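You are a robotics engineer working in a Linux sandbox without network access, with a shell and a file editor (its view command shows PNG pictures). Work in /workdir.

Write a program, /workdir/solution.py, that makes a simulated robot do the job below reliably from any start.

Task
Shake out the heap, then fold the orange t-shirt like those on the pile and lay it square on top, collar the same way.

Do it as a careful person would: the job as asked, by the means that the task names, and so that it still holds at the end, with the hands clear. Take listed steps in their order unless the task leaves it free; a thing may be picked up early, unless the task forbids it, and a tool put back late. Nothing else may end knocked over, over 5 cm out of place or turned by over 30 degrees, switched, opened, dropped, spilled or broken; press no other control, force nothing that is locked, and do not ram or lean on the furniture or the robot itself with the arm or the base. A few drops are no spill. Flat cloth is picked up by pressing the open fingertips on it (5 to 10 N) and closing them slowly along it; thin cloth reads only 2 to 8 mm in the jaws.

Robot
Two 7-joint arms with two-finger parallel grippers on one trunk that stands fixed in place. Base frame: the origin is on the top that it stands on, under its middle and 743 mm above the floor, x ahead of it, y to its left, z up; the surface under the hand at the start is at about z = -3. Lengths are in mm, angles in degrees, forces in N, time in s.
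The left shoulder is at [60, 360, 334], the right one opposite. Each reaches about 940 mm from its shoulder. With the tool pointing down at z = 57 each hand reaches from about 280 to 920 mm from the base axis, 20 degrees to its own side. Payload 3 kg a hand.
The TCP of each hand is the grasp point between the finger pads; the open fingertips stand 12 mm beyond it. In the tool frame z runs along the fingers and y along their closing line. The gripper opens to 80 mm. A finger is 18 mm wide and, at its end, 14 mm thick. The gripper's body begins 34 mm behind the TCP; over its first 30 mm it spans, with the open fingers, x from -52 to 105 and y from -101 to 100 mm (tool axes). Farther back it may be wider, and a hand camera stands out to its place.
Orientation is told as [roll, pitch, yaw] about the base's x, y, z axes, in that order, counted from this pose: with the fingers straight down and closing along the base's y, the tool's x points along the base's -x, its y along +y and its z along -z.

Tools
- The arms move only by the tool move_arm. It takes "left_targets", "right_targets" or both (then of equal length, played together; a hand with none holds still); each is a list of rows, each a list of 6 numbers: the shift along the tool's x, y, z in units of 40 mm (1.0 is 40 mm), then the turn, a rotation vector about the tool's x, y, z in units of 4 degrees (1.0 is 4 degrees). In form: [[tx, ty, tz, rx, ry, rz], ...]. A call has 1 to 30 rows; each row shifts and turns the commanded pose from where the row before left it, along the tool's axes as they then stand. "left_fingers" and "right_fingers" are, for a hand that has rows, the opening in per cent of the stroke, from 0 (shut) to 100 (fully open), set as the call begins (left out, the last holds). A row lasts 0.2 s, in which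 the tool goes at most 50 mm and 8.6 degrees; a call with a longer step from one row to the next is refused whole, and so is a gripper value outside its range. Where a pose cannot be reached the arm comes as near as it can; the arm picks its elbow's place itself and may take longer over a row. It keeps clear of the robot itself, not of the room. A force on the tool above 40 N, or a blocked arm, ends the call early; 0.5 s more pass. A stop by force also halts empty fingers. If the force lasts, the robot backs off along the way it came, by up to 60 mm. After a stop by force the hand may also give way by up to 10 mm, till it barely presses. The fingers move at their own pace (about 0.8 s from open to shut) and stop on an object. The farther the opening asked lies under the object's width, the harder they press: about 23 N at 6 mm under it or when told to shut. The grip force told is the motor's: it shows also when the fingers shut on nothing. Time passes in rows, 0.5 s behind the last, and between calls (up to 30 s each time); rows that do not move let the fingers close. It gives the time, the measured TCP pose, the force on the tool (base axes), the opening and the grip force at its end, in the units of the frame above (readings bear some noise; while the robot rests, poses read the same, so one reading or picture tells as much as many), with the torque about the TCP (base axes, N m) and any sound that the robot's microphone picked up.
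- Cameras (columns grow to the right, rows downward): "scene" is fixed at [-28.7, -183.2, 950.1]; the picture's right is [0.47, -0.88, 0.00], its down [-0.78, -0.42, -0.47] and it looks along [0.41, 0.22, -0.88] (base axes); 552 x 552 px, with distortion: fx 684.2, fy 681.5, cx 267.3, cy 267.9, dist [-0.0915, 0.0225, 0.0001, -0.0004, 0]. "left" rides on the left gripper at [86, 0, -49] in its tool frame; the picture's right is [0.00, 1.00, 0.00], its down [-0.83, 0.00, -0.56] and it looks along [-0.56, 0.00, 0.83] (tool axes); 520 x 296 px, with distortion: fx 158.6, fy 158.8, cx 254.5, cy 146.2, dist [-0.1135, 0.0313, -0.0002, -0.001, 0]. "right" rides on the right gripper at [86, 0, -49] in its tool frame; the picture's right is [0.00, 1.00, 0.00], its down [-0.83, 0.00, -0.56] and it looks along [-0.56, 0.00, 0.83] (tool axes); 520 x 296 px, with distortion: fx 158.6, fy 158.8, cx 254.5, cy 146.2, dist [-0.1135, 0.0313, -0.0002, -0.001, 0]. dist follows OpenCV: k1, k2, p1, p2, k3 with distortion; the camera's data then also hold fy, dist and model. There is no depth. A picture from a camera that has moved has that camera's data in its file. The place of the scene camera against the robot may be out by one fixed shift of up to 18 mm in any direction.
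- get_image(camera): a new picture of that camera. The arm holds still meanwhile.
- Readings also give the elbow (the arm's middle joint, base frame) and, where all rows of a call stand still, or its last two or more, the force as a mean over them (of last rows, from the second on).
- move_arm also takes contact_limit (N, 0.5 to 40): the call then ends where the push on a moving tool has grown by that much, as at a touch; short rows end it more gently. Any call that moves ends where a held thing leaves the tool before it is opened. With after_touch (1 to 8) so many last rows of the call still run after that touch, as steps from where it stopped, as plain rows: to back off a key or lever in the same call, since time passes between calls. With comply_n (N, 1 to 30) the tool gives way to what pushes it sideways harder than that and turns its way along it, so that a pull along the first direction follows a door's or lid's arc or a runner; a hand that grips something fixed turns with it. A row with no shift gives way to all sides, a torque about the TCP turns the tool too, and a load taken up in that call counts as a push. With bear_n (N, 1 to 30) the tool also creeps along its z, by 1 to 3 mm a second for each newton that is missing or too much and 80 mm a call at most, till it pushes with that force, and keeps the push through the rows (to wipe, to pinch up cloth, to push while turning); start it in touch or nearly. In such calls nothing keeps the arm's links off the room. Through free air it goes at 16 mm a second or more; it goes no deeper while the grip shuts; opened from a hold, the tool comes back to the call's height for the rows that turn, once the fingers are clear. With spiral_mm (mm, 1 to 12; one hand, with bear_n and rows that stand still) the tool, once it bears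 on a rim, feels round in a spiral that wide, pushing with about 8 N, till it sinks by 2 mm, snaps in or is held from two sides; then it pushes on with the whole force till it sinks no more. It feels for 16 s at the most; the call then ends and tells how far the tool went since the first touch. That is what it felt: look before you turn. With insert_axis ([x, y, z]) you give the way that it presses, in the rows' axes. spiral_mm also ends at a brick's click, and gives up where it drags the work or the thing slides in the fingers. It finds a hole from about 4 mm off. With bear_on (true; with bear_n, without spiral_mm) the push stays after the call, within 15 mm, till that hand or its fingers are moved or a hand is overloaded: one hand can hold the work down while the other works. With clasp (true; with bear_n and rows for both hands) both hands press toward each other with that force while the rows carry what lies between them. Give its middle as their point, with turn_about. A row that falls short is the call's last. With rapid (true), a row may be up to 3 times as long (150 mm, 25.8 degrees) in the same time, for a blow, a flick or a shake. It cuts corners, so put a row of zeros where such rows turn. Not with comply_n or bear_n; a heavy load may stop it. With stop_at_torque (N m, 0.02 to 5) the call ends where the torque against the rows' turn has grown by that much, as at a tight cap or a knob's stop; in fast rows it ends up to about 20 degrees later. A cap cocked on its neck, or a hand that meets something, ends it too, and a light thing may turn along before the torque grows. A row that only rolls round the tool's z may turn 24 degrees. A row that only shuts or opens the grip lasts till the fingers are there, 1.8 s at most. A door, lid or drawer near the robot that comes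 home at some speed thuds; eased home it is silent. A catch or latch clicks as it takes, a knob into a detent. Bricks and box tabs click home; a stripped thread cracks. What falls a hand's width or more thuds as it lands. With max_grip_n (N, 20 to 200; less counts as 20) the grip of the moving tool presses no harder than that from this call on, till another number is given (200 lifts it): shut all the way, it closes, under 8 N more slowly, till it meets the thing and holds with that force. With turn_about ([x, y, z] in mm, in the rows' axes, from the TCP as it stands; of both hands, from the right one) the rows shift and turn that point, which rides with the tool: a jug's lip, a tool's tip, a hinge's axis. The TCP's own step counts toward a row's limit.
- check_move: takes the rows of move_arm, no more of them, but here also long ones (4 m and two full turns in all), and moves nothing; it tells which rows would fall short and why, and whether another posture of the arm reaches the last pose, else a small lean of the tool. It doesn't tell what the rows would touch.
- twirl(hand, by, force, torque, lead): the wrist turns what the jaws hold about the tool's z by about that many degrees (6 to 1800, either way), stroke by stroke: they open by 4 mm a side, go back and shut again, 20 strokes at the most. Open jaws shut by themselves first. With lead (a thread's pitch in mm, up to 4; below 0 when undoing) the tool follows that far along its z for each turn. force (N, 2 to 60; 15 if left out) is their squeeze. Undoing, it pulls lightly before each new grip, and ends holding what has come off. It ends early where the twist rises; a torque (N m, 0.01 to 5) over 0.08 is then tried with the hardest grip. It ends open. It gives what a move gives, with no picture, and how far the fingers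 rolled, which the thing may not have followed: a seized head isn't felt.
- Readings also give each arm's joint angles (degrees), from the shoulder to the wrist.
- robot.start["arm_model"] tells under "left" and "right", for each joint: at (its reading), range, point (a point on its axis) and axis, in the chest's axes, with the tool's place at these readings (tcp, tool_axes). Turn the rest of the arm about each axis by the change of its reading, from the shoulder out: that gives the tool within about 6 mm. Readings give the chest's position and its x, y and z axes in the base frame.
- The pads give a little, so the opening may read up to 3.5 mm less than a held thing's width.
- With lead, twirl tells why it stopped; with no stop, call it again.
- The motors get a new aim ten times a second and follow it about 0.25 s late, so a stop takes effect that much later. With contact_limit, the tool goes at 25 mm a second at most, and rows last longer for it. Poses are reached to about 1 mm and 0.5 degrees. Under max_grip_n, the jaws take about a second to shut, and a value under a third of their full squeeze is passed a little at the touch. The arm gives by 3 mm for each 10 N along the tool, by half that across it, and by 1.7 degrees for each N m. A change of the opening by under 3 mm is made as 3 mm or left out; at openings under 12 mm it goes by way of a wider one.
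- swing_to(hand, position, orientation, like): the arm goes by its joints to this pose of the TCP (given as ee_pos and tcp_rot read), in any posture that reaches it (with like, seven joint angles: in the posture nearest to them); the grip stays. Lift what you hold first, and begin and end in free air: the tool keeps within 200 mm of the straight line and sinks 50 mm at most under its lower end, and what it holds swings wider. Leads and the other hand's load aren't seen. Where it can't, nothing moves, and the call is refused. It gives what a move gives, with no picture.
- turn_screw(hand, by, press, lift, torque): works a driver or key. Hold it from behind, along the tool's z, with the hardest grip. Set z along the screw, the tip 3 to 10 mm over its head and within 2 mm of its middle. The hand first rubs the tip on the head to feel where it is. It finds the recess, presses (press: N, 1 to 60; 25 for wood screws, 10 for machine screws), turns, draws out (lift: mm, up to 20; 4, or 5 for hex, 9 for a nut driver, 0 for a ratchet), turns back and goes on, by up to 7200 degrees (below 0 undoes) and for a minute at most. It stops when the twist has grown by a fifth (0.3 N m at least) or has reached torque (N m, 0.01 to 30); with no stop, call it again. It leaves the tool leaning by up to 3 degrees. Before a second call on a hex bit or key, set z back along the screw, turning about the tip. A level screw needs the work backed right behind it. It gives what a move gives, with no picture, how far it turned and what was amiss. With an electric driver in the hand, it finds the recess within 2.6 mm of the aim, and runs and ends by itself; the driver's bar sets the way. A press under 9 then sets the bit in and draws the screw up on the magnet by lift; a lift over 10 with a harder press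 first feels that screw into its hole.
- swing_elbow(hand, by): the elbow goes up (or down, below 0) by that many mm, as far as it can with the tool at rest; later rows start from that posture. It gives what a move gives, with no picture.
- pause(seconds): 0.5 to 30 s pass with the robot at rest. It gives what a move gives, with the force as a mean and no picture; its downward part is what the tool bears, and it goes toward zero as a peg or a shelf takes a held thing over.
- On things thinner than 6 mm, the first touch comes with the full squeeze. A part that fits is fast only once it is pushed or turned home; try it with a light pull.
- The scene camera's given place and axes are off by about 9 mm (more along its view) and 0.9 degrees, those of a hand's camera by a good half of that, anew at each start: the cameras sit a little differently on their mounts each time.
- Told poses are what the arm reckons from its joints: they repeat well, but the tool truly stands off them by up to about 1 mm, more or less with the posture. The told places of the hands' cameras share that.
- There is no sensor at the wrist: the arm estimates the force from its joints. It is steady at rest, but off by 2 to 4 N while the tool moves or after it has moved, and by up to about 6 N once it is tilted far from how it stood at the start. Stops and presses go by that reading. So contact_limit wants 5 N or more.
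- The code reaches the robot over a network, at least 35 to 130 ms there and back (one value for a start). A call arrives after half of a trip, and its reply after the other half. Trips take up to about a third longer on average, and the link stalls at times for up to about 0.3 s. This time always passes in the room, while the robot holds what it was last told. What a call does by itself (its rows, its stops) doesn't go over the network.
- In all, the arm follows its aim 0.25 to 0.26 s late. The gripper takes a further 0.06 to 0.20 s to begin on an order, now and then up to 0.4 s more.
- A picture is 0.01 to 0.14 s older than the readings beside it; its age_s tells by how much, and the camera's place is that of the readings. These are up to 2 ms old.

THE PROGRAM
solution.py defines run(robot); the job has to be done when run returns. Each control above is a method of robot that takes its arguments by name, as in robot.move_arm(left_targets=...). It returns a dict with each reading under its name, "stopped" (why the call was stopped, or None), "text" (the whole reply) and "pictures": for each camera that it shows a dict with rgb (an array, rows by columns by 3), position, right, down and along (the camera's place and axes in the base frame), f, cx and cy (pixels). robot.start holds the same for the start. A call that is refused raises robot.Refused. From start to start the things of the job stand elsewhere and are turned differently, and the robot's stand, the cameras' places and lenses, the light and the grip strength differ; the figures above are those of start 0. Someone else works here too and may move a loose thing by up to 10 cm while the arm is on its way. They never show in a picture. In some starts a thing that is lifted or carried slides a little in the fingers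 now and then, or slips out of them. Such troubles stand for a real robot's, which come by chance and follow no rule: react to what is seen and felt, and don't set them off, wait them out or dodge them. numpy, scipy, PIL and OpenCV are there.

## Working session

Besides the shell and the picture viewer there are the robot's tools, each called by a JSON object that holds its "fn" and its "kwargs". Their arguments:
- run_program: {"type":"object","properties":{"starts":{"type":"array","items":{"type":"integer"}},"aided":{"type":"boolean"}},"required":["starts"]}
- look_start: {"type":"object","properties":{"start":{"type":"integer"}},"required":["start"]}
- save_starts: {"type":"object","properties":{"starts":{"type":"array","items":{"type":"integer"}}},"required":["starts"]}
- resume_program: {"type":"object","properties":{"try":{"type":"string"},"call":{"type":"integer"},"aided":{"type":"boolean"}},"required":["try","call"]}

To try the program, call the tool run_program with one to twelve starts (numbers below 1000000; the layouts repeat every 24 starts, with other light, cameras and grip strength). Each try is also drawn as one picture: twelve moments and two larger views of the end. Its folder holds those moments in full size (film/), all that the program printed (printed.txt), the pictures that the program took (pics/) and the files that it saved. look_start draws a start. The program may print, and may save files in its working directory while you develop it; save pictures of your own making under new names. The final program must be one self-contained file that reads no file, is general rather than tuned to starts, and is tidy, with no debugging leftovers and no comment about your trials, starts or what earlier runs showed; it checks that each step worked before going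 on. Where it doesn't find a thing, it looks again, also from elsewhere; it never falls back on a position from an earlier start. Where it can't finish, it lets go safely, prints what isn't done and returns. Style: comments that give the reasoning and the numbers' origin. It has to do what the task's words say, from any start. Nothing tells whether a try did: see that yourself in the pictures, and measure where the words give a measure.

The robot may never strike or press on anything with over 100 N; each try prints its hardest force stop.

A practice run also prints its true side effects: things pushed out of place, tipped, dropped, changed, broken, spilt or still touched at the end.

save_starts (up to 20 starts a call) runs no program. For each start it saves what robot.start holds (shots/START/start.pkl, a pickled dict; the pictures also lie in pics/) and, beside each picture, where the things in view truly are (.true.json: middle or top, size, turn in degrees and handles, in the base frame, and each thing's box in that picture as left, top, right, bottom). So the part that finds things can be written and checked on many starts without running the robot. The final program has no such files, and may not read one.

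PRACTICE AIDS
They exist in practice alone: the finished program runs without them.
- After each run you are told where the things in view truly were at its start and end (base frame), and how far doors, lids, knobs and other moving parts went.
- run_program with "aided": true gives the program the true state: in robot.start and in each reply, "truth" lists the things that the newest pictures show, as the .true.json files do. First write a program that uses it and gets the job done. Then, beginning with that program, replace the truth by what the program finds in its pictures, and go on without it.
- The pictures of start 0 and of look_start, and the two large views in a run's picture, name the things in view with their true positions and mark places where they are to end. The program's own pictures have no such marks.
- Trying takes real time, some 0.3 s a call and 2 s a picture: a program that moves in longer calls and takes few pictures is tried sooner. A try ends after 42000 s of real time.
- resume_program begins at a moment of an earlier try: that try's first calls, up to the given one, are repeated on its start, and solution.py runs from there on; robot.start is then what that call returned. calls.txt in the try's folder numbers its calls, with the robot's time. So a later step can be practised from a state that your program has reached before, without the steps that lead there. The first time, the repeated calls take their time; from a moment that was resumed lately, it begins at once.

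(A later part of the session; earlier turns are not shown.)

```bash
cd /workdir && cat src/50_job.py
```

```text
# ---------------------------------------------------------------- the job

SURVEY = ((430, 250, 450, 34), (350, 180, 450, 60), (540, 330, 400, 15))      # x, |y|, z, pitch
LEVEL = np.array([1, 1, 0, 0, 0, 0])          # keeps the level part of a change of pose
STRIP_PRESSES = ((390, 0), (70, 0))
TO_PACKET = (NECK[0] - 1.5 * PILE_SIZE[0], 0), 180        # from the strip's frame to the packet's
PILE_END = -116                   # where scans show the pile's folded edge
NEAT, SQUARE = 24, 16             # flaw allowed in an outline, and between the edges on the pile


class Job:
    def __init__(self, robot):
        self.robot, self.arms = robot, Arms(robot)
        self.table_z, self.touches = 0.0, []
        self.cameras = self.table = self.room = self.views = self.last_seen = None
        self.route = {}           # the ways from the last pinch on
        self.misses = 0           # pinches in a row that caught nothing
        self.allowance = 0        # grows with each fresh beginning, so that the job comes to an end

    # -------- looking

    def picture(self, hand):
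        return self.robot.get_image(camera=hand)["pictures"][hand]

    def view(self, goals):
        self.arms.travel(goals)
        self.arms.stay(goals, STROKE)
        return [View(self.picture(hand), self.cameras[hand]) for hand in goals]

    def survey(self):
        """Look all round for the table, the pile and the shirt; from elsewhere if one is missed."""
        for ahead, up in ((0, 0), (60, 90), (-50, -50)):
            pictures = {hand: [] for hand in HANDS}
            for x, y, z, pitch in SURVEY:
                self.arms.travel({hand: pose((x + ahead, y * SIDE[hand]), z + up, 0, pitch) for hand in HANDS})
                self.arms.stay(HANDS, STROKE)
                for hand in HANDS:
                    pictures[hand].append(self.picture(hand))
            self.cameras = {hand: HandCamera(pictures[hand]) for hand in HANDS}
            views = [View(picture, self.cameras[hand]) for hand in HANDS for picture in pictures[hand]]
            self.table = find_table(views)
            pile = find_pile(views, self.table, self.table_z)
            if pile := find_print(self.view_closely(pile.origin), self.table_z + PILE_HEIGHT, pile, 110):
                self.room = Room(self.table, pile)
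                if cloth := find_cloth(views[::len(SURVEY)], self.table, self.table_z, pile):
                    self.last_seen = cloth.middle
                    return
        raise Trouble("the shirt or the pile can't be found")

    def view_widely(self, spot):
        """Views from both hands side by side, as nearly over a spot as they get."""
        for share in np.linspace(1, 0.1, 10):
            x, y = (400, 0) + share * (spot + (65, 0) - (400, 0))
            goals = {hand: pose((x, y + 140 * SIDE[hand]), 430, 0, 20)[None] for hand in HANDS}
            if x > 150 and least(clearances(goals)) > 20:
                with contextlib.suppress(Trouble):
                    return self.view(goals)
        raise Trouble("the hands can't get over the table")

    def view_closely(self, spot):
        """The view from one hand's camera straight over a spot, clear of the fingers."""
        options = [{hand: unwound(hand, pose(spot + 68 * heading(yaw), z, yaw, 17))}
                   for z in (280, 380) for yaw in range(0, 360, 30) for hand in HANDS
                   if spot[0] > 60 or SIDE[hand] * spot[1] >= 0]
        for goals in sorted(options, key=lambda goals: -min(least(clearances(goals)), 40))[:8]:
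            with contextlib.suppress(Trouble):
                return self.view(goals)
        raise Trouble("no hand can get over that spot")

    def scan(self, spot):
        """Views from one hand at up to nine places, over the middle and the edges of a packet."""
        ring = np.array([(0, 0), (1, 0), (1, 1), (0, 1), (-1, 1), (-1, 0), (-1, -1), (0, -1), (1, -1)]) * (85, 95)
        options = []
        for hand, yaw, z in itertools.product(HANDS, range(0, 360, 30), (200, 240)):
            if spot[0] > 60 or SIDE[hand] * spot[1] >= 0:
                way = unwound(hand, pose(Frame(spot, yaw).to_base(ring + (68, 0)), z, yaw, 17))
                room = least(clearances({hand: way[:, None]}))
                options.append((np.clip(room, -10, AMPLE).mean() - z / 15, hand, way[room > 10]))
        for _, hand, way in ranked([option for option in options if len(option[2]) > 3], -np.inf)[:6]:
            views = []
            with contextlib.suppress(Trouble):
                self.arms.travel({hand: way[0]})
                for at in way:
                    self.arms.follow({hand: [at, at]}, CALM, STROKE)
                    views.append(View(self.picture(hand), self.cameras[hand]))
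            if len(views) > 3:
                return views
        raise Trouble("no hand can get over that spot")

    def check_pile(self, views, least_shift):
        """Follow the pile if someone has moved it."""
        pile = find_print(views, self.table_z + PILE_HEIGHT, self.room.pile, 110)
        log('pile', pile and self.room.pile.offset_of(pile))
        if pile and misplacement(pile, self.room.pile) > least_shift:
            self.room = Room(self.table, pile)

    def look(self, spot):
        """See the whole shirt, which should be about a spot."""
        self.views = []
        for _ in range(3):
            self.views += self.view_widely(spot)
            self.check_pile(self.views, 30)
            cloth = find_cloth(self.views, self.table, self.table_z, self.room.pile)
            if not cloth:
                self.survey()
                spot, self.views = self.last_seen, []
            elif len(unseen := cloth.cut_off()) > 3:
                spot = unseen.mean(0)
            else:
                break
        if not cloth:
            raise Trouble("the shirt can't be found")
        self.last_seen = cloth.middle
        return cloth

    def see(self, shape, guess):
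        """Check that the shirt has a shape, and find its frame."""
        cloth = self.look(guess.to_base(shape.middle))
        frame = shape.fit(cloth, guess)
        log('SEE', guess.offset_of(frame), 'flaw', shape.flaw(cloth, frame))
        if shape is not FLAT and shape.flaw(cloth, frame) > NEAT + 15 + self.allowance:
            raise Trouble("a fold came out untidy")
        return cloth, frame

    def inspect(self, spot):
        """See the packet, which should be about a spot, on the table or the pile; gives it and its frame."""
        for _ in range(3):
            self.views, pile = self.scan(spot), self.room.pile
            found = find_packet(self.views, self.table, self.table_z, pile, spot)
            dump(self)
            if found and norm(found[0].middle - spot) < 70:
                break
            spot = (found[0] if found else self.look(self.last_seen)).middle
        else:
            raise Trouble("the folded shirt can't be found")
        cloth, with_pile = found
        if not cloth.shows_print():
            raise Trouble("the folded shirt doesn't show its front")
        packet = packet_frame(cloth)
        # A pile that a drag has shoved shows beyond the packet's folded edge.
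        if misplacement(packet, pile) < 70:
            whole, own = (np.mean([each.edge_from(pile, (0, y), (-1, 0))[0] for y in (-50, 0, 50)]) for each in (with_pile, cloth))
            log('FAR', whole, own)
            if whole < min(own, PILE_END) - 6:
                self.room = Room(self.table, pile.moved((whole - PILE_END, 0)))
        return cloth, packet

    # -------- handling cloth

    def approach(self, ways):
        """Bring the hands over the ways' first poses. Hands that will be close swing in wider apart."""
        above = {hand: raised(way[:1], 110) for hand, way in ways.items()}
        middle = np.mean(list(above.values()), axis=0)
        apart = {hand: at + 35 * unit((at - middle) * LEVEL) for hand, at in above.items()}
        if clearances(above)[-1].min() < 70 and least(clearances(apart)) > min(least(clearances(above)), 5):
            self.arms.travel(apart)
            self.arms.follow(above, CALM)
        else:
            self.arms.travel(above)

    def get_ready(self, plans, least_score=-150, rehearsed=False):
        """Bring the hands over the start of the best plan that the arms can carry through."""
        for (score, plan), wanted in itertools.product(ranked(plans, least_score)[:10], (AMPLE / 2, 1.5 * AMPLE)):
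            _, ways = eased(self.room, lambda _: (plan, []), wanted=wanted)
            if least(clearances(ways)) > -25 and all(self.room.keeps_off(way) for way in ways.values()):
                ways = {hand: raised(way, self.table_z) for hand, way in ways.items()}
                with contextlib.suppress(Trouble):
                    self.approach(ways)
                    if self.arms.can_follow(ways):
                        if rehearsed:
                            self.rehearse(ways)
                        log('READY', round(score), list(ways), why(self.room, ways))
                        return ways

    def rehearse(self, ways):
        """Go through the high part of the ways with empty hands: the elbows drift in ways that no check foretells."""
        try:
            self.arms.follow(part(ways, slice(2, -2)), CALM)
        finally:
            self.retrace(ways, 3, -3)
        self.approach(ways)

    def retrace(self, ways, first, last):
        """Go back along the ways to a pose, from where the hands are but from none beyond last."""
        apart = sum(norm(way[:last + 1, :3] - self.arms.pose(hand)[:3]) for hand, way in ways.items())
        with contextlib.suppress(Trouble):
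            self.arms.follow(part(ways, slice(max(apart.argmin(), first), first - 1, -1)), CALM)

    def press(self, ways, opening, thickness):
        """Lower the open fingertips at the ways' first poses till they press on the cloth."""
        self.arms.follow({hand: raised(way[0], thickness) for hand, way in ways.items()}, GENTLE, opening)
        self.arms.touch({hand: raised(way[0], self.table_z - 2 - way[0, 2]) for hand, way in ways.items()})
        self.touches += [self.arms.pose(hand)[2] for hand in ways]
        self.table_z = min(min(self.touches) - FINGERTIP - 1, 0)

    def pinch(self, ways, opening, thickness):
        """Close the pressing fingers, drawing a little toward the ways' second poses."""
        arms, self.route = self.arms, dict(ways)
        self.press(ways, opening, thickness)
        goals = {}
        for hand, way in ways.items():
            # After a miss, a hand that stands on a wad presses into it, by 10 N more at most.
            spare = arms.pose(hand)[2] - tip_depth(way[0], opening) - self.room.floor(way[0, :2]) - self.table_z - 1
            goals[hand] = raised(arms.pose(hand), -np.clip(spare, 0, min(2 * self.misses, 3))) + (way[1] - way[0]) * LEVEL / 2
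        try:
            arms.follow(goals, 30, 0, max_grip_n=20)
        except Trouble:       # a finger that chatters on bare wood stops the call, and the hand eases off
            arms.stay(ways, 0)
        before = np.inf
        while 3 < (width := max(map(arms.opening, ways))) < before - 1:       # the jaws may still be closing
            before = width
            arms.stay(ways)
        self.misses = 0 if min(map(arms.opening, ways)) > EMPTY_JAWS else self.misses + 1
        return not self.misses

    def bear(self, ways, speeds, **options):
        """Move with the cloth and check that it is still held."""
        self.arms.follow(ways, speeds, **options)
        if min(map(self.arms.opening, ways)) < EMPTY_JAWS:
            raise Trouble("the cloth slipped from a hand")

    def release(self, ways, opening):
        """Open the fingers on the step to the ways' last poses, and lift them off the cloth."""
        ways = {hand: along_way(way[-2:], (0.25, 1, 1)) for hand, way in ways.items()}
        for way in ways.values():
            way[:, 2] += tip_depth(way, opening) - FINGERTIP + (0, 0, 40)
        self.arms.follow(ways, (20, 60, CALM), opening)

    def let_go(self):
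        """Take whatever hangs from the hands back the way it came, open them and lift them clear."""
        arms, ways = self.arms, self.route
        if any(EMPTY_JAWS < arms.opening(hand) < 20 and arms.pose(hand)[2] > 130 for hand in ways):
            self.retrace(ways, 1, HANGING)
        with contextlib.suppress(Trouble):
            arms.stay(HANDS, STROKE / 2)
        arms.rise(HANDS, 180)

    @contextlib.contextmanager
    def attempt(self, step):
        """If a step goes wrong, let go; the next look shows what has come of it."""
        try:
            yield
        except Trouble as trouble:
            print(f"{step} went wrong: {trouble}")
            self.let_go()

    def stroke(self, ways, opening):
        """Press on the cloth and draw it along under the fingertips."""
        self.press(ways, opening, 26)
        self.arms.follow({hand: raised(way, self.arms.pose(hand)[2] - way[0, 2] - 0.7) for hand, way in ways.items()}, GENTLE)
        self.arms.rise(ways, 150)

    def slide(self, frame, shape, press, later, lead=None):
        """Slide the cloth to where there is room; gives its new frame."""
        ways = self.get_ready(slide_plans(self.room, frame, shape.outline, press, later, lead))
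        if not ways:
            return frame
        self.stroke(ways, STROKE)
        start, end = (Frame(at[:2], at[3]) for at in next(iter(ways.values()))[[0, -1]])
        log('SLID', frame.offset_of(end.moved(*start.offset_of(frame))))
        return end.moved(*start.offset_of(frame))

    def presses(self, cloth, frame, spots):
        return pinch_at(*(frame.to_local(self.room.grip(cloth, at, 56)) for at in frame.to_base(spots)))

    # -------- shaking out

    def stretch(self, ways):
        """Part the hands toward the ways' second poses till the cloth is taut; gives the ways so wide."""
        apart = {hand: unit((ways[hand] - ways[OTHER[hand]]) * LEVEL) for hand in HANDS}
        spare = (ways["left"][1] - ways["left"][0]) @ apart["left"][0]
        while spare > 2:
            spare -= min(spare, 8)
            self.bear({hand: ways[hand][1] - spare * apart[hand][1] for hand in HANDS}, BRISK)
            if -np.mean([self.arms.force(hand) @ apart[hand][1, :3] for hand in HANDS]) > 2.8:
                spare += 6
                break
        return {hand: ways[hand] - max(spare, 0) * apart[hand] for hand in HANDS}

    def shake_and_lay(self, ways, opening):
        if not self.pinch(ways, opening, 12):
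            raise Trouble("a pinch caught no cloth")
        self.bear(part(ways, slice(1, HANGING + 1)), (CALM, *[BRISK] * (HANGING - 1)))
        self.arms.raise_elbows(ways)
        ways = part(ways, slice(HANGING, None))
        ways = part(self.stretch(ways) if len(ways) == 2 else ways, slice(1, None))
        hanging, laid = np.mean([way[[0, -1], :2] for way in ways.values()], axis=0)
        flick = pose(50 * unit(laid - hanging), -30, 0)
        self.bear({hand: [way[0] + k * flick for k in (1, 0, 1, 0, 1, 0, 0, 0)] for hand, way in ways.items()},
                  2 * BRISK, rapid=True)
        self.bear(part(ways, slice(1, -1)), (CALM, BRISK, BRISK, CALM))
        self.release(ways, 22)
        self.arms.rise(ways, 150)
        self.last_seen = 0.45 * hanging + 0.55 * laid

    def choices(self, cloth, lie, held):
        """Lists of plans, each with the fingers' opening, the most promising first."""
        if lie and lie.misfit(cloth) < 22:
            yield plans_by_edge(self.room, cloth, lie, held), 40
        if len(held) == 1 and norm(np.subtract(*cloth.ends())) > 480:
            yield plans_by_ends(self.room, cloth), 50
        tips = sorted(cloth.tips(), key=lambda tip: any(norm(tip - point) < 150 for point in held))
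        for plans in plans_by_tip(self.room, cloth, [*tips, cloth.middle + 1]):
            yield plans, 60

    def smooth(self, cloth, frame):
        """Stroke pleats out, toward where the outline falls short, as long as that helps."""
        before = np.full(len(SPOTS), np.inf)
        for _ in range(7):
            lack = lack_at_spots(cloth, frame)
            need = (lack - SLIGHT_LACK) * (lack < np.minimum(GROSS_LACK, 0.8 * before))
            log('SMOOTH', lack, need.argmax() if need.max() > 0 else None)
            if need[spot := need.argmax()] <= 0:
                break
            before[spot] = lack[spot]
            if ways := self.get_ready(stroke_plans(self.room, cloth, frame, SPOTS[spot], lack[spot]), -30):
                with self.attempt("A stroke"):
                    self.stroke(ways, 24)
                cloth, frame = self.see(FLAT, frame)
        return cloth, frame

    def shake_out(self):
        """Hang, shake and lay the shirt till it lies flat on its front; gives its frame."""
        held, nearly_flat, failures = [], 0, 0
        for _ in range(ROUNDS):
            cloth = self.look(self.last_seen)
            lie = fit_lie(cloth) if cloth.area > 0.5 * FLAT.area else None
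            if cloth.area > NEARLY_FLAT:
                cloth, frame = self.smooth(cloth, FLAT.fit(cloth, lie.frame))
                log('FLAT', cloth.shows_print(), 'flaw', FLAT.flaw(cloth, frame), side_fold_merits(self.room, frame.place))
                if (FLAT.flaw(cloth, frame) < NEAT + 4 * nearly_flat and not cloth.shows_print()
                        and side_fold_merits(self.room, frame.place).max() > -20 - 8 * nearly_flat):
                    return frame
                lie, nearly_flat = fit_lie(cloth), nearly_flat + 1
            if lie: log('LIE', lie.numbers, lie.misfit(cloth), cloth.area, cloth.shows_print())
            for plans, opening in itertools.islice(self.choices(cloth, lie, held), failures // 2, None):
                log('PLANS', opening, np.sort([p[0] for p in plans])[::-1][:6])
                if ways := self.get_ready(plans):
                    break
            else:
                raise Trouble("the shirt lies out of reach")
            held, failures = [], failures + 1
            with self.attempt("A shake"):
                self.shake_and_lay(ways, opening)
                held, failures = [way[-1, :2] for way in ways.values()], 0
        raise Trouble("the shirt would not lie flat")

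    # -------- folding

    def fold(self, shape, frame, holds_for, bite, presses, lead=None):
        """Make one fold, first sliding the shirt if the arms lack room; gives its frame."""
        slides = misses = 0
        while slides + misses < 5:
            cloth, frame = self.see(shape, frame)
            holds = holds_for(cloth, frame, bite + 6 * misses)
            holds[0, :, 5] /= 1 + 2 * misses      # after a miss, the hand bites deeper and stands straighter
            plans = [(self.room.margin(ways), ways) for ways in self.room.manned(in_places(holds, frame.place))]
            log('FOLD', frame.place, self.room.holding(holds, frame.place), why(self.room, max(plans, key=lambda p: p[0])[1]))
            roomy = self.room.holding(holds[::2], frame.place) > -14 - 8 * slides and misses < 2 + slides
            if not (ways := roomy and self.get_ready(plans, -50)):
                frame = self.slide(frame, shape, self.presses(cloth, frame, presses),
                                   functools.partial(self.room.holding, holds[::2]), lead)
                slides += 1
            elif self.pinch(ways, bite + 6 * misses + BESIDE, 8):
                with self.attempt("A fold"):
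                    self.bear(part(ways, slice(1, -1)), CALM)
                    self.release(ways, 18)
                self.arms.rise(ways, 150)
                return frame
            else:
                self.let_go()
                misses += 1
        raise Trouble("a fold could not be made")

    def turn_like_pile(self, frame):
        """Turn the strip if the packet couldn't be carried as it would lie. It has room for both hands yet."""
        def later(places):
            askew = abs(wrap(places[:, 2] + 180 - self.room.pile.angle))
            return np.minimum(self.room.holding(end_fold(cloth, frame, END_BITE)[::2], places), 0) - askew / 2

        for _ in range(2):
            cloth, frame = self.see(STRIP, frame)
            packet = frame.moved(*TO_PACKET)
            if abs(wrap(packet.angle - self.room.pile.angle)) < 30 or carry_plans(self.room, packet, AMPLE / 2, -20):
                break
            frame = self.slide(frame, STRIP, self.presses(cloth, frame, STRIP_PRESSES), later)
        return frame

    def fold_up(self, frame):
        """Fold both sides in and the collar's half over them; gives the packet's frame."""
        first = (1, -1)[side_fold_merits(self.room, frame.place).argmax()]
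        for shape, side, far_edge in ((FLAT, first, HEM[1]), (ONE_SIDE_IN[first], -first, CREASE)):
            y = side * (57 - far_edge)
            frame = self.fold(shape, frame, functools.partial(side_fold, side), SIDE_BITE,
                              ((380, y), (60, y)), np.array([0, -side]))
        return self.fold(STRIP, self.turn_like_pile(frame), end_fold, END_BITE, STRIP_PRESSES).moved(*TO_PACKET)

    # -------- stacking

    def carry(self, packet, least_score):
        """Carry the packet to the pile with both hands; gives its new frame, or None if they can't."""
        for more_room in (0, 20, 40):
            plans = carry_plans(self.room, packet, AMPLE / 2 + more_room, least_score - 3 * more_room)
            if (ways := self.get_ready(plans, rehearsed=True)) or not plans:
                break
        if not ways:
            return None
        if not self.pinch(ways, END_BITE + BESIDE, 20):
            raise Trouble("a pinch caught no cloth")
        self.bear(part(ways, slice(1, OVER_PILE + 1)), CALM)
        pile = self.room.pile
        self.check_pile([View(self.picture(hand), self.cameras[hand]) for hand in HANDS], 20)
        moved = self.room.pile.moved(*pile.offset_of(Frame((0, 0), 0)))
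        ways = {hand: in_places(way, np.append(moved.origin, wrap(moved.angle))) for hand, way in ways.items()}
        self.bear(part(ways, slice(OVER_PILE + 1, -3)), GENTLE)
        self.route = {}           # most of the packet lies by now; if a hand falls short, the rest is dropped
        with self.attempt("Laying the folded shirt"):
            self.arms.follow(part(ways, slice(-3, -1)), GENTLE)
            self.release(ways, 32)
        with self.attempt("Drawing the hands back"):      # they may be wound round the mast
            self.arms.follow(part(ways, slice(-4, 3, -1)), CALM)
        touching, halfway = np.mean([way[-5:-3, :2] for way in ways.values()], axis=0)
        return Frame(halfway, angle_of(touching - halfway)).moved((PILE_SIZE[0] / 2 - LAYING[1, 0], 0))

    def pull(self, plans):
        """Pull at the packet with one hand; gives where it should then be, or None if no plan can be done."""
        if not (ways := self.get_ready(plans)):
            return None
        if not self.pinch(ways, END_BITE + BESIDE, 20):
            raise Trouble("a pinch caught no cloth")
        self.arms.follow(part(ways, slice(1, -1)), GENTLE)
        self.release(ways, 32)
        self.arms.rise(ways, 150)
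        return self.room.pile

    def drag(self, packet):
        return self.pull(drag_plans(self.room, packet))

    def line_up(self, packet, to_drag, wanted):
        """Slide the packet before the pile's collar, or else turn it like the pile where both hands reach."""
        before = self.room.before_pile

        def later(places):
            if to_drag:
                return AMPLE - norm(before.to_local(in_places(PACKET.outline, places)) - PACKET.outline).mean(-1) / 2
            reach = np.minimum(self.room.holding(pinch_at(*folded_edge((85, -85), 10)), places), wanted)
            return reach - wanted - 20 - abs(wrap(places[:, 2] - before.angle)) / 3

        return self.slide(packet, PACKET, pinch_at((-10, 0), (-10, 0)), later)

    def bring_nearer(self, packet, tries):
        """Take the packet a step toward its place; gives its new frame, or None if nothing helps."""
        if self.room.floor(packet.to_base(0.7 * PACKET.edge)).any():
            return self.drag(packet) or self.carry(packet, -15)
        self.check_pile(self.view_closely(self.room.pile.origin), 0)
        room = self.room
        to_drag = (tries < 3 and room.lying(PACKET.outline, room.before_pile.place) > 0
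                   and ranked(drag_plans(room, room.before_pile), 0))
        return (self.carry(packet, -22 if to_drag else -40 - 10 * tries) or self.drag(packet)
                or self.line_up(packet, to_drag, tries * AMPLE))

    def stack(self, guess):
        """Bring the packet onto the pile, and draw the corners of its folded edge out to the pile's."""
        cloth, packet = self.inspect(guess.origin)
        tugs = 0
        for tries in range(1, 9):
            guess = packet
            with self.attempt("Stacking"):
                if misplacement(packet, self.room.pile) > 45:
                    guess = self.bring_nearer(packet, tries)
                else:
                    guess, tugs = tugs < 3 and self.pull(tug_plans(self.room, cloth, packet)), tugs + 1
            if not guess:
                break
            cloth, packet = self.inspect(guess.origin)
            log('STACK', guess.offset_of(packet), self.room.pile.offset_of(packet), misplacement(packet, self.room.pile))
        self.result = cloth, packet
        return misplacement(packet, self.room.pile)

    def take_off(self, spot):
        """If any of the shirt lies on the pile, put the shirt down at a spot."""
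        for _ in range(3):
            pile = self.room.pile
            found = find_packet(self.scan(pile.origin), self.table, self.table_z, pile, pile.origin)
            if not found or depth_in_box(pile.to_local(found[0].edge), PILE_SIZE).max() < 15:
                return
            plans = [(self.room.margin(ways), ways) for angle in range(0, 180, 30) for ways in self.room.manned(hold(
                abreast(np.array([found[0].middle] * 2), 0, 0), (PILE_HEIGHT + ON_TABLE + 6, IN_GAP["left"][2]), [angle] * 2))]
            with self.attempt("Taking the shirt off the pile"):
                if (ways := self.get_ready(plans)) and self.pinch(ways, 70, 30):
                    self.bear(part(ways, 1), CALM)
                    self.route, self.last_seen = {}, spot
                    self.arms.travel({hand: pose(spot, way[1, 2], 0) for hand, way in ways.items()})
                    self.arms.follow({hand: pose(spot, 110, 0) for hand in ways}, CALM)
                self.let_go()

    def work(self):
        self.survey()
        self.heap = self.last_seen
        for self.allowance in ALLOWANCES:
            try:
                off = self.stack(self.fold_up(self.shake_out()))
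            except Trouble as trouble:
                print(f"Beginning anew: {trouble}")
                self.let_go()
            else:
                if off > 25:
                    raise Trouble(f"the folded shirt lies {off:.0f} mm off the pile's edges")
                return
        raise Trouble("the shirt is not folded and on the pile")


ROUNDS, ALLOWANCES = 9, (0,)


def run(robot):
    job = Job(robot)
    try:
        job.work()
        print("The shirt is folded and lies on the pile.")
    except Trouble as trouble:
        job.let_go()
        print(f"Not done: {trouble}")
```

```bash
cd /workdir && cat src/40_plan.py | head -330
```

```text
# ---------------------------------------------------------------- where there is room

# Plans count heights from the table. A "hold" is a pair of poses, left and right of a heading;
# a "place" is a frame as [x, y, angle]; a "merit" is the least room that is left, in mm.
AMPLE = 30                        # more room than this is no better
FINGER_SPAN = 56                  # between the middles of the fingers, opened for a pinch
ON_TABLE = FINGERTIP + 2          # the TCP's height in a pinch
STEP_OFF = 35                     # opening fingers step ahead, or the rear one pushes the cloth back
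ROBOT_FEET = (box(-100, 135, 275, 445), box(-100, 135, -445, -275), 52 * heading(np.arange(0, 360, 30)))
FOOT_PLATES = (box(-110, 160, 260, 460), box(-110, 160, -460, -260))      # thin: cloth may lie on them


def hold(points, z, angle, tilt=0):
    """Poses for two hands at points to the left and right of a heading, closing along it.

    The cameras point away from each other. A positive tilt points the fingertips ahead.
    """
    sides = np.array([1, -1])
    z, angle, tilt = (np.asarray(v, float)[..., None] for v in (z, angle, tilt))
    span = norm(np.diff(points, axis=-2))
    # Hands that are close lean apart, to make room for the wrists.
    return pose(points, z, angle - 90 * sides, np.interp(span, (0, 1, 170, 270), (0, -13, -13, 0)), tilt * sides)


def pinch_at(left, right):
    """A series of one hold, on the table, closing across the line between its points."""
    points = np.array([left, right], float)
    return hold(points, ON_TABLE, angle_of(points[0] - points[1]) - 90)[None]


def abreast(middle, angle, span):
    half = left_of(heading(angle)) * np.asarray(span)[..., None] / 2
    return np.stack([middle + half, middle - half], -2)


def in_places(local, places):
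    """Points or poses of a local frame in the base frame, for each place of that frame."""
    places = places.reshape(places.shape[:-1] + (1,) * (local.ndim - 1) + (3,))
    ahead = heading(places[..., 2])
    xy = places[..., :2] + local[..., :1] * ahead + local[..., 1:2] * left_of(ahead)
    if local.shape[-1] == 2:
        return xy
    return pose(xy, local[..., 2], local[..., 3] + places[..., 2], local[..., 4], local[..., 5])


def ranked(plans, least_score):
    return sorted([plan for plan in plans if plan[0] > least_score], key=lambda plan: -plan[0])


def probes_of(outline):
    edge = outline_points(outline, 30)
    return np.vstack([outline, edge, (edge[::2] + edge.mean(0)) / 2])


def best_places(rate, fresh):
    """Search about the given places for the best ones at each heading; gives their merits too."""
    dice = np.random.default_rng(0)
    places, merits = np.zeros((0, 3)), np.zeros(0)
    for spread in (30, 15, 8, 0):
        places, merits = np.vstack([places, fresh]), np.append(merits, rate(fresh))
        order, sector = np.argsort(-merits), places[:, 2] % 360 // 10
        keep = np.concatenate([order[sector[order] == k][:6] for k in range(36)])
        keep = keep[merits[keep] > merits.max() - 70]
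        places, merits = places[keep], merits[keep]
        fresh = dice.choice(places, 600) + spread * dice.normal(size=(600, 3)) * [1, 1, 0.3]
    return places, merits


class Room:
    """Where on the table cloth can lie and be pinched."""

    def __init__(self, table, pile):
        grid = self.grid = Grid(table.origin, 790, 8)
        on_table = depth_in_box(table.to_local(grid.xy), TABLE_SIZE)
        from_robot = -grid.depth_in(grid.fill(*ROBOT_FEET))
        from_things = np.minimum(from_robot, -grid.depth_in(grid.fill(pile.to_base(PILE_OUTLINE))))
        self.pile, self.before_pile = pile, pile.moved((PILE_SIZE[0] + 55, 0))
        self.on_table, self.from_robot = on_table, from_robot
        # The open shirt stays before the mast: it doesn't fit between that and an arm's foot.
        self.for_cloth = np.float32(np.min([AMPLE * (1 + on_table / OVERHANG), 1.5 * from_things, grid.xy[..., 0] + 20], 0))
        self.for_packet = np.minimum(on_table + OVERHANG / 2, from_robot)
        # No lean of the hand makes room for a fingertip, so that counts double.
        self.for_finger = 2 * np.min([on_table - 6, from_things - 18, -grid.depth_in(grid.fill(*FOOT_PLATES)) - 10], 0)

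    def fingers(self, poses):
        return self.grid.sample(self.for_finger, abreast(poses[..., :2], poses[..., 3], FINGER_SPAN)).min(-1)

    def grip(self, cloth, point, depth):
        """The place nearest to a point that lies so deep in the cloth, with room to pinch."""
        places = cloth.grid.xy[cloth.depth >= min(depth, cloth.depth.max())]
        cramped = np.maximum(0.8 * FINGER_SPAN - self.grid.sample(self.for_finger, places), 0)
        return places[(norm(places - point) + cramped).argmin()]

    def floor(self, xy):
        return PILE_HEIGHT * (depth_in_box(self.pile.to_local(xy), PILE_SIZE) > -15)

    def over_pile(self, poses):
        """How far a hand's body keeps from the pile. Heights are better known, so they count more."""
        corners = underside(poses)
        beside = -depth_in_box(self.pile.to_local(corners[..., :2]), PILE_SIZE) - 30
        top = PILE_HEIGHT + np.interp(poses[..., 2:3], (25, 60), (2, PACKET_THICKNESS))
        return np.maximum(beside, 4 * (corners[..., 2] - top)).min(-1)

    def keeps_off(self, way):
        """Whether the hand stays off the pile, and its fingertips off any edge."""
        return self.over_pile(way).min() > -12 and (way[0, 2] > PILE_HEIGHT or self.fingers(way[0]) > -22)

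    def margin(self, ways):
        *own, between = clearances(ways)      # the hands can still lean away from each other
        return least([*own, np.maximum(between, between / 2), *map(self.over_pile, ways.values())])

    def roomier(self, hand, way, may_turn):
        """A hand's way with its camera on the side on which it has more room."""
        options = leaned(hand, unwound(hand, np.array([way, turned_round(way)])))
        room = least(own_clearances(*arm_shape(hand, options)) + [self.over_pile(options)])
        turn = may_turn & (np.minimum(room[1], AMPLE) > room[0] + 5)
        return np.where(turn[..., None, None], options[1], options[0])

    def manned(self, holds):
        """The ways for each choice of hands that could go through a series of holds.

        Holds whose two points coincide are for one hand. Hands that are close together have no
        room for a camera between them.
        """
        span = norm(holds[..., 0, :2] - holds[..., 1, :2]).min(-1)
        crews = (HANDS, HANDS[::-1]) if span.any() else (HANDS[:1], HANDS[1:])
        return [{hand: self.roomier(hand, holds[..., side, :], (span == 0) | (span > 290))
                 for side, hand in enumerate(crew)} for crew in crews]

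    def lying(self, outline, places):
        return self.grid.sample(self.for_cloth, in_places(probes_of(outline), places)).min(-1)

    def holding(self, holds, places):
        holds = in_places(holds, places)
        reach = np.max([self.margin(ways) for ways in self.manned(holds)], axis=0)
        return np.minimum(self.fingers(holds[..., 0, :, :]).min(-1), reach)

    def places(self, outline, later):
        """The best places to lay an outline in; later(places) rates what is to be done there."""
        grid, angles, rooms = self.grid, np.arange(0, 360, 10), []
        for angle in angles:
            cells = np.int32(np.round(Frame((0, 0), angle).to_base(probes_of(outline)) / grid.cell))
            kernel = np.zeros((2 * abs(cells).max() + 1,) * 2, np.uint8)
            kernel[tuple(cells.T + abs(cells).max())] = 1
            rooms.append(cv2.erode(self.for_cloth, kernel, borderValue=-999))
        turn, row, column = np.nonzero(rooms > np.minimum(np.max(rooms) - 50, 0))
        roomy = np.random.default_rng(0).permutation(np.column_stack([grid.xy[row, column], angles[turn]]))

        def rate(places):
            merits = np.minimum([self.lying(outline, places), later(places)], AMPLE)
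            return 0.8 * merits.min(0) + 0.2 * merits.max(0)

        return best_places(rate, roomy[:1500])


def descend(misses, start, lowest, highest):
    """Least squares by damped Newton steps, for a function that rates many trials at once."""
    best, units, stalls = start[None], np.eye(len(start)), 0
    for _ in range(40):
        # Where two clearances are equally tight, only a wide probe shows the way between them.
        here, probe = misses(best)[0], (0.3, 2, 7)[stalls]
        slopes = (misses(best + probe * units) - (misses(best - probe * units) if stalls else here)) / (probe * (1 + bool(stalls)))
        slopes[(np.clip(best - slopes @ here, lowest, highest) == best)[0]] = 0
        steps = [np.linalg.solve(slopes @ slopes.T + damping * units, slopes @ here) for damping in np.logspace(-4, 1, 11)]
        trials = np.clip(best - steps, lowest, highest)
        costs = norm(misses(trials))
        if costs.min() < norm(here) - 0.05:
            best, stalls = trials[[costs.argmin()]], 0
        elif (stalls := stalls + 1) > 2 or norm(here) < 4:
            break
    return best


def eased(room, course, numbers=(), wanted=AMPLE / 2):
    """A scored plan whose hands lean and turn a little, so that the arms have the room wanted.

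    course(numbers) gives the ways and the costs of those numbers; each number is given as
    (first guess, lowest, highest).
    """
    guess, lowest, highest = np.reshape(numbers, (-1, 3)).T
    course = functools.lru_cache(course)
    first, _ = course(tuple(guess))
    plain = np.array(list(first.values()))
    # An arm that reaches past the mast to the other side has to stay before it, and leans that way.
    passing = [hand for hand, way in first.items() if way[0, 0] > 0 > SIDE[hand] * room.pile.origin[1]]
    leans = np.array([(through_gap if hand in passing else leaned)(hand, way) - way for hand, way in first.items()])[..., 3:]
    # Where the hand presses, both fingertips have to be down and to close the right way.
    presses = plain[..., 2] - room.floor(plain[..., :2]) < ON_TABLE + 7
    prices = np.where(presses[..., None], (1 / 4, 1 / 16, 0), (1 / 12, 1 / 16, 1 / 16))
    leans[prices == 0] = 0

    def leaning(trials):
        ways, costs = zip(*(course(tuple(trial[:len(guess)])) for trial in trials))
        ways = np.array([list(each.values()) for each in ways])
        tilts = trials[:, len(guess):].reshape(-1, *leans.shape)
        ways[..., 3:] += tilts
        return dict(zip(first, np.swapaxes(ways, 0, 1))), [np.array(costs), tilts * prices, np.diff(tilts, axis=2) / 16]

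    def shortfalls(trials):
        ways, costs = leaning(trials)
        ways = {hand: along_way(way, np.arange(3 * way.shape[1] - 2) / 3) for hand, way in ways.items()}
        rooms = [clearance - wanted for clearance in clearances(ways)]
        for hand, way in ways.items():
            rooms += [room.over_pile(way), 4 * (underside(way)[..., 2].min(-1) - PACKET_THICKNESS)]
            if hand in passing:
                rooms.append(8 * (SIDE[hand] * bearing(hand, elbow_and_wrist(hand, way)[1]) + 100))
        costs += [np.minimum(left, 0) / 2 for left in np.broadcast_arrays(*rooms)]
        return np.hstack([cost.reshape(len(cost), -1) for cost in costs])

    best = descend(shortfalls, np.append(guess, leans), np.append(lowest, np.where(prices, -80, 0)),
                   np.append(highest, np.where(prices, 80, 0)))
    log('eased', round(-norm(shortfalls(best))[0]), best[0, :len(guess)], list(first), abs(best)[0, len(guess):].reshape(-1, 3).max(0), why(room, part(leaning(best)[0], 0)))
    return -norm(shortfalls(best))[0], part(leaning(best)[0], 0)


# ---------------------------------------------------------------- plans for shaking out

DRAG = 40                         # hanging cloth is dragged so far as it is laid, to draw it out
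HANGING = 6                       # the pose of a lay's way at which the cloth hangs free
NEARLY_FLAT = 0.8 * FLAT.area
DIAGONAL = 545                    # from a grip at a cuff to the hem's far corner


def lay_plans(room, points, angle, middle, length, width, places, merits, lead=0):
    """Scored ways that take the cloth up at one or two points, let it hang and lay it down.

    A place is where the hands let go, a width apart, and the heading on which they get there.
    The left point leads: it hangs so much higher and is laid so much farther; the right one lags.
    """
    start = points.mean(0)
    hang = places[:, :2] - (length + DRAG) * heading(places[:, 2])
    # It is first peeled up toward its own middle, so that it isn't dragged over anything.
    carried = np.array([0, 0, 0, 0.25, 0.5, 0.75, 1, 1, 1, 1, 1, 1, 1])
    laid = np.array([0, 0.5, 0.85, 1, 1 + STEP_OFF / (length + DRAG)])
    xy = (start + middle) / 2 + carried[:, None] * (hang - (start + middle) / 2)[:, None]
    xy[:, :2] = start
    xy[:, -5:] += laid[:, None] * (places[:, :2] - hang)[:, None]
    top = length + PILE_HEIGHT + 25
    z = [ON_TABLE, 55, *top * np.array([0.55, 0.8, 0.95, 1, 1, 1]), *np.interp(laid, (0, 1), (length + 15, 23))]
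    spans = np.where(np.arange(len(z)) <= HANGING, norm(points[0] - points[-1]), width)
    plans = []
    for turn in ((places[:, 2] - angle) % 360 - extra for extra in (0, 360)):
        angles = angle + carried * turn[:, None]
        holds = hold(abreast(xy, angles, spans), z, angles)
        holds[:, 3:-2, :, 2] += lead * MIRROR
        holds[:, -2:, :, :2] += lead * MIRROR[:, None] * heading(angles[:, -2:, None])
        for ways in room.manned(holds):
            at_pinch = min(room.margin(part(ways, np.s_[0, :1])), *room.fingers(holds[0, 0]))
            if at_pinch > -30:
                reach = room.margin({hand: way[:, 2:] for hand, way in ways.items()})
                scores = np.minimum(merits, reach + 5) + np.minimum(np.maximum(merits, reach), 0) + min(at_pinch, 10) - abs(turn) / 20
                plans += [(scores[k], {hand: way[k] for hand, way in ways.items()})
                          for k in np.argsort(-scores)[:3] if reach[k] > -50]
    return plans


def plans_by_tip(room, cloth, tips):
    """Hung from one point, the shirt is drawn into a strip whose far end is a corner."""
    places = room.places(box(-DIAGONAL, 20, -100, 100), lambda places: np.min(
        [room.holding(pinch_at((0, 0), (-490, y)), places) for y in (-70, 70)], axis=0))
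    for tip in tips:
        yield [(score - abs(askew) / 2, ways) for askew in (0, -45, 45, 90) for score, ways in
               lay_plans(room, room.grip(cloth, tip, 16)[None], angle_of(tip - cloth.middle) + 90 + askew,
                         cloth.middle, DIAGONAL - 15, 0, *places)]


def plans_by_ends(room, cloth):
    """Drawn taut between two corners, the shirt hangs flat but for one fold."""
    points = np.array([room.grip(cloth, end, 14) for end in cloth.ends()])
    # The other corners then lie about 330 behind the hands and 120 to 160 from the middle.
    half = np.array([[10, 290], [-150, 270], [-340, 165]])
    next_grips = [((0, 260), (-315, 120)), ((0, -260), (-315, -120)), ((-325, 160), (-325, -160))]
    places = room.places(np.vstack([half, half[::-1] * MIRROR]), lambda places: np.min(
        [room.holding(pinch_at(*pair), places) for pair in next_grips], axis=0))
    return [plan for pair in (points, points[::-1]) for plan in
            lay_plans(room, pair, angle_of(pair[0] - pair[1]) - 90, cloth.middle, 320, DIAGONAL, *places)]


# Corners with the direction in which they jut out, and pairs of them that the whole shirt can
# hang from, with the heading on which it is then laid and a cost: from the shoulders, the sleeves
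# flop over. From a cuff it hangs with the hem nearly plumb, or the hem would fall into a pleat.
CORNERS = {"hem": (HEM, heading(140)), "cuff": (CUFF, heading(80)), "shoulder": (SHOULDER_SEAM - (-4, 14), heading(20))}
EDGES = ((("hem", -1), ("hem", 1), 180, 0), (("shoulder", 1), ("shoulder", -1), 0, 45),
         (("hem", 1), ("cuff", 1), 95, 0), (("cuff", -1), ("hem", -1), -95, 0))


def plans_by_edge(room, cloth, lie, held):
    """Hung from both ends of an edge, the shirt comes to lie flat; it is to lie on its front."""
    def later(places):
        sides = np.minimum(side_fold_merits(room, places), AMPLE)
        again = room.holding(pinch_at(HEM - (-18, 18), (HEM - (-18, 18)) * MIRROR), places)
        return np.maximum(sides.max(0) + np.clip(sides.min(0), -80, 0) / 8, np.minimum(again, 0) - 30)

    frames, merits = room.places(FLAT.outline, later)
    front_up = cloth.shows_print() == (lie.past_fold(PRINT) < 0)
    plans = []
    for *ends, toward, cost in EDGES:
        corners, outward = np.stack([np.array(CORNERS[name]) * (1, side) for name, side in ends], 1)
        grips = corners - 24 * outward
        # Where the cloth lies doubled, a pinch catches both parts. A small flap is taken at its crease.
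        doubled = (lie.overlap(grips) > -15) & (abs(lie.past_fold(grips)) > 25)
        if doubled.any() and cloth.area < NEARLY_FLAT:
            continue
        tips, aims = (np.where(doubled[:, None], lie.frame.to_base(local), lie.place(local)) for local in (corners, grips))
        points = np.array([room.grip(cloth, cloth.corner(tip, unit(tip - aim)) + aim - tip, 14) for tip, aim in zip(tips, aims)])
        cost += np.maximum(norm(points - aims) - 15, 0).sum() / 3
        # The grip that left the shirt like this would do so again.
        cost += 40 * all(any(norm(point - before) < 90 for before in held) for point in points)
        for flips in (False, True):
            pair, lying, turn = (points[::-1], grips[::-1] * MIRROR, -toward) if flips else (points, grips, toward)
            hands = Frame(lying.mean(0), turn)
            lead, half = hands.to_local(lying[0])
            places = np.column_stack([in_places(hands.origin, frames), frames[:, 2] + turn])
            plans += [(score - cost - 50 * (flips != front_up), ways) for score, ways in
                      lay_plans(room, pair, angle_of(pair[0] - pair[1]) - 90, cloth.middle,
                                -hands.to_local(FLAT.outline)[:, 0].min(), 2 * half + 20, places, merits, lead)]
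    return plans


SPOTS = np.array([spot * (1, side) for spot in (HEM, (CUFF + CUFF_LOW) / 2, NECK + (10, 0)) for side in (1, -1)])
SLIGHT_LACK = np.repeat([18, 22, 11], 2)      # at these spots; a pleat below the neck would end up on top
GROSS_LACK = np.repeat([140, 55, 80], 2)      # more than this is a fold, which no stroke draws out


def lack_at_spots(cloth, frame):
    """How far the flat shirt falls short at the hem's corners, the cuffs and, counted from the hem, the neck."""
    spots = SPOTS.copy()
    for neck in spots[-2:]:
        neck[0] += min(cloth.edge_from(frame, (200, neck[1]), (-1, 0))[0], 15)
    return cloth.lack(frame.to_base(spots))
```

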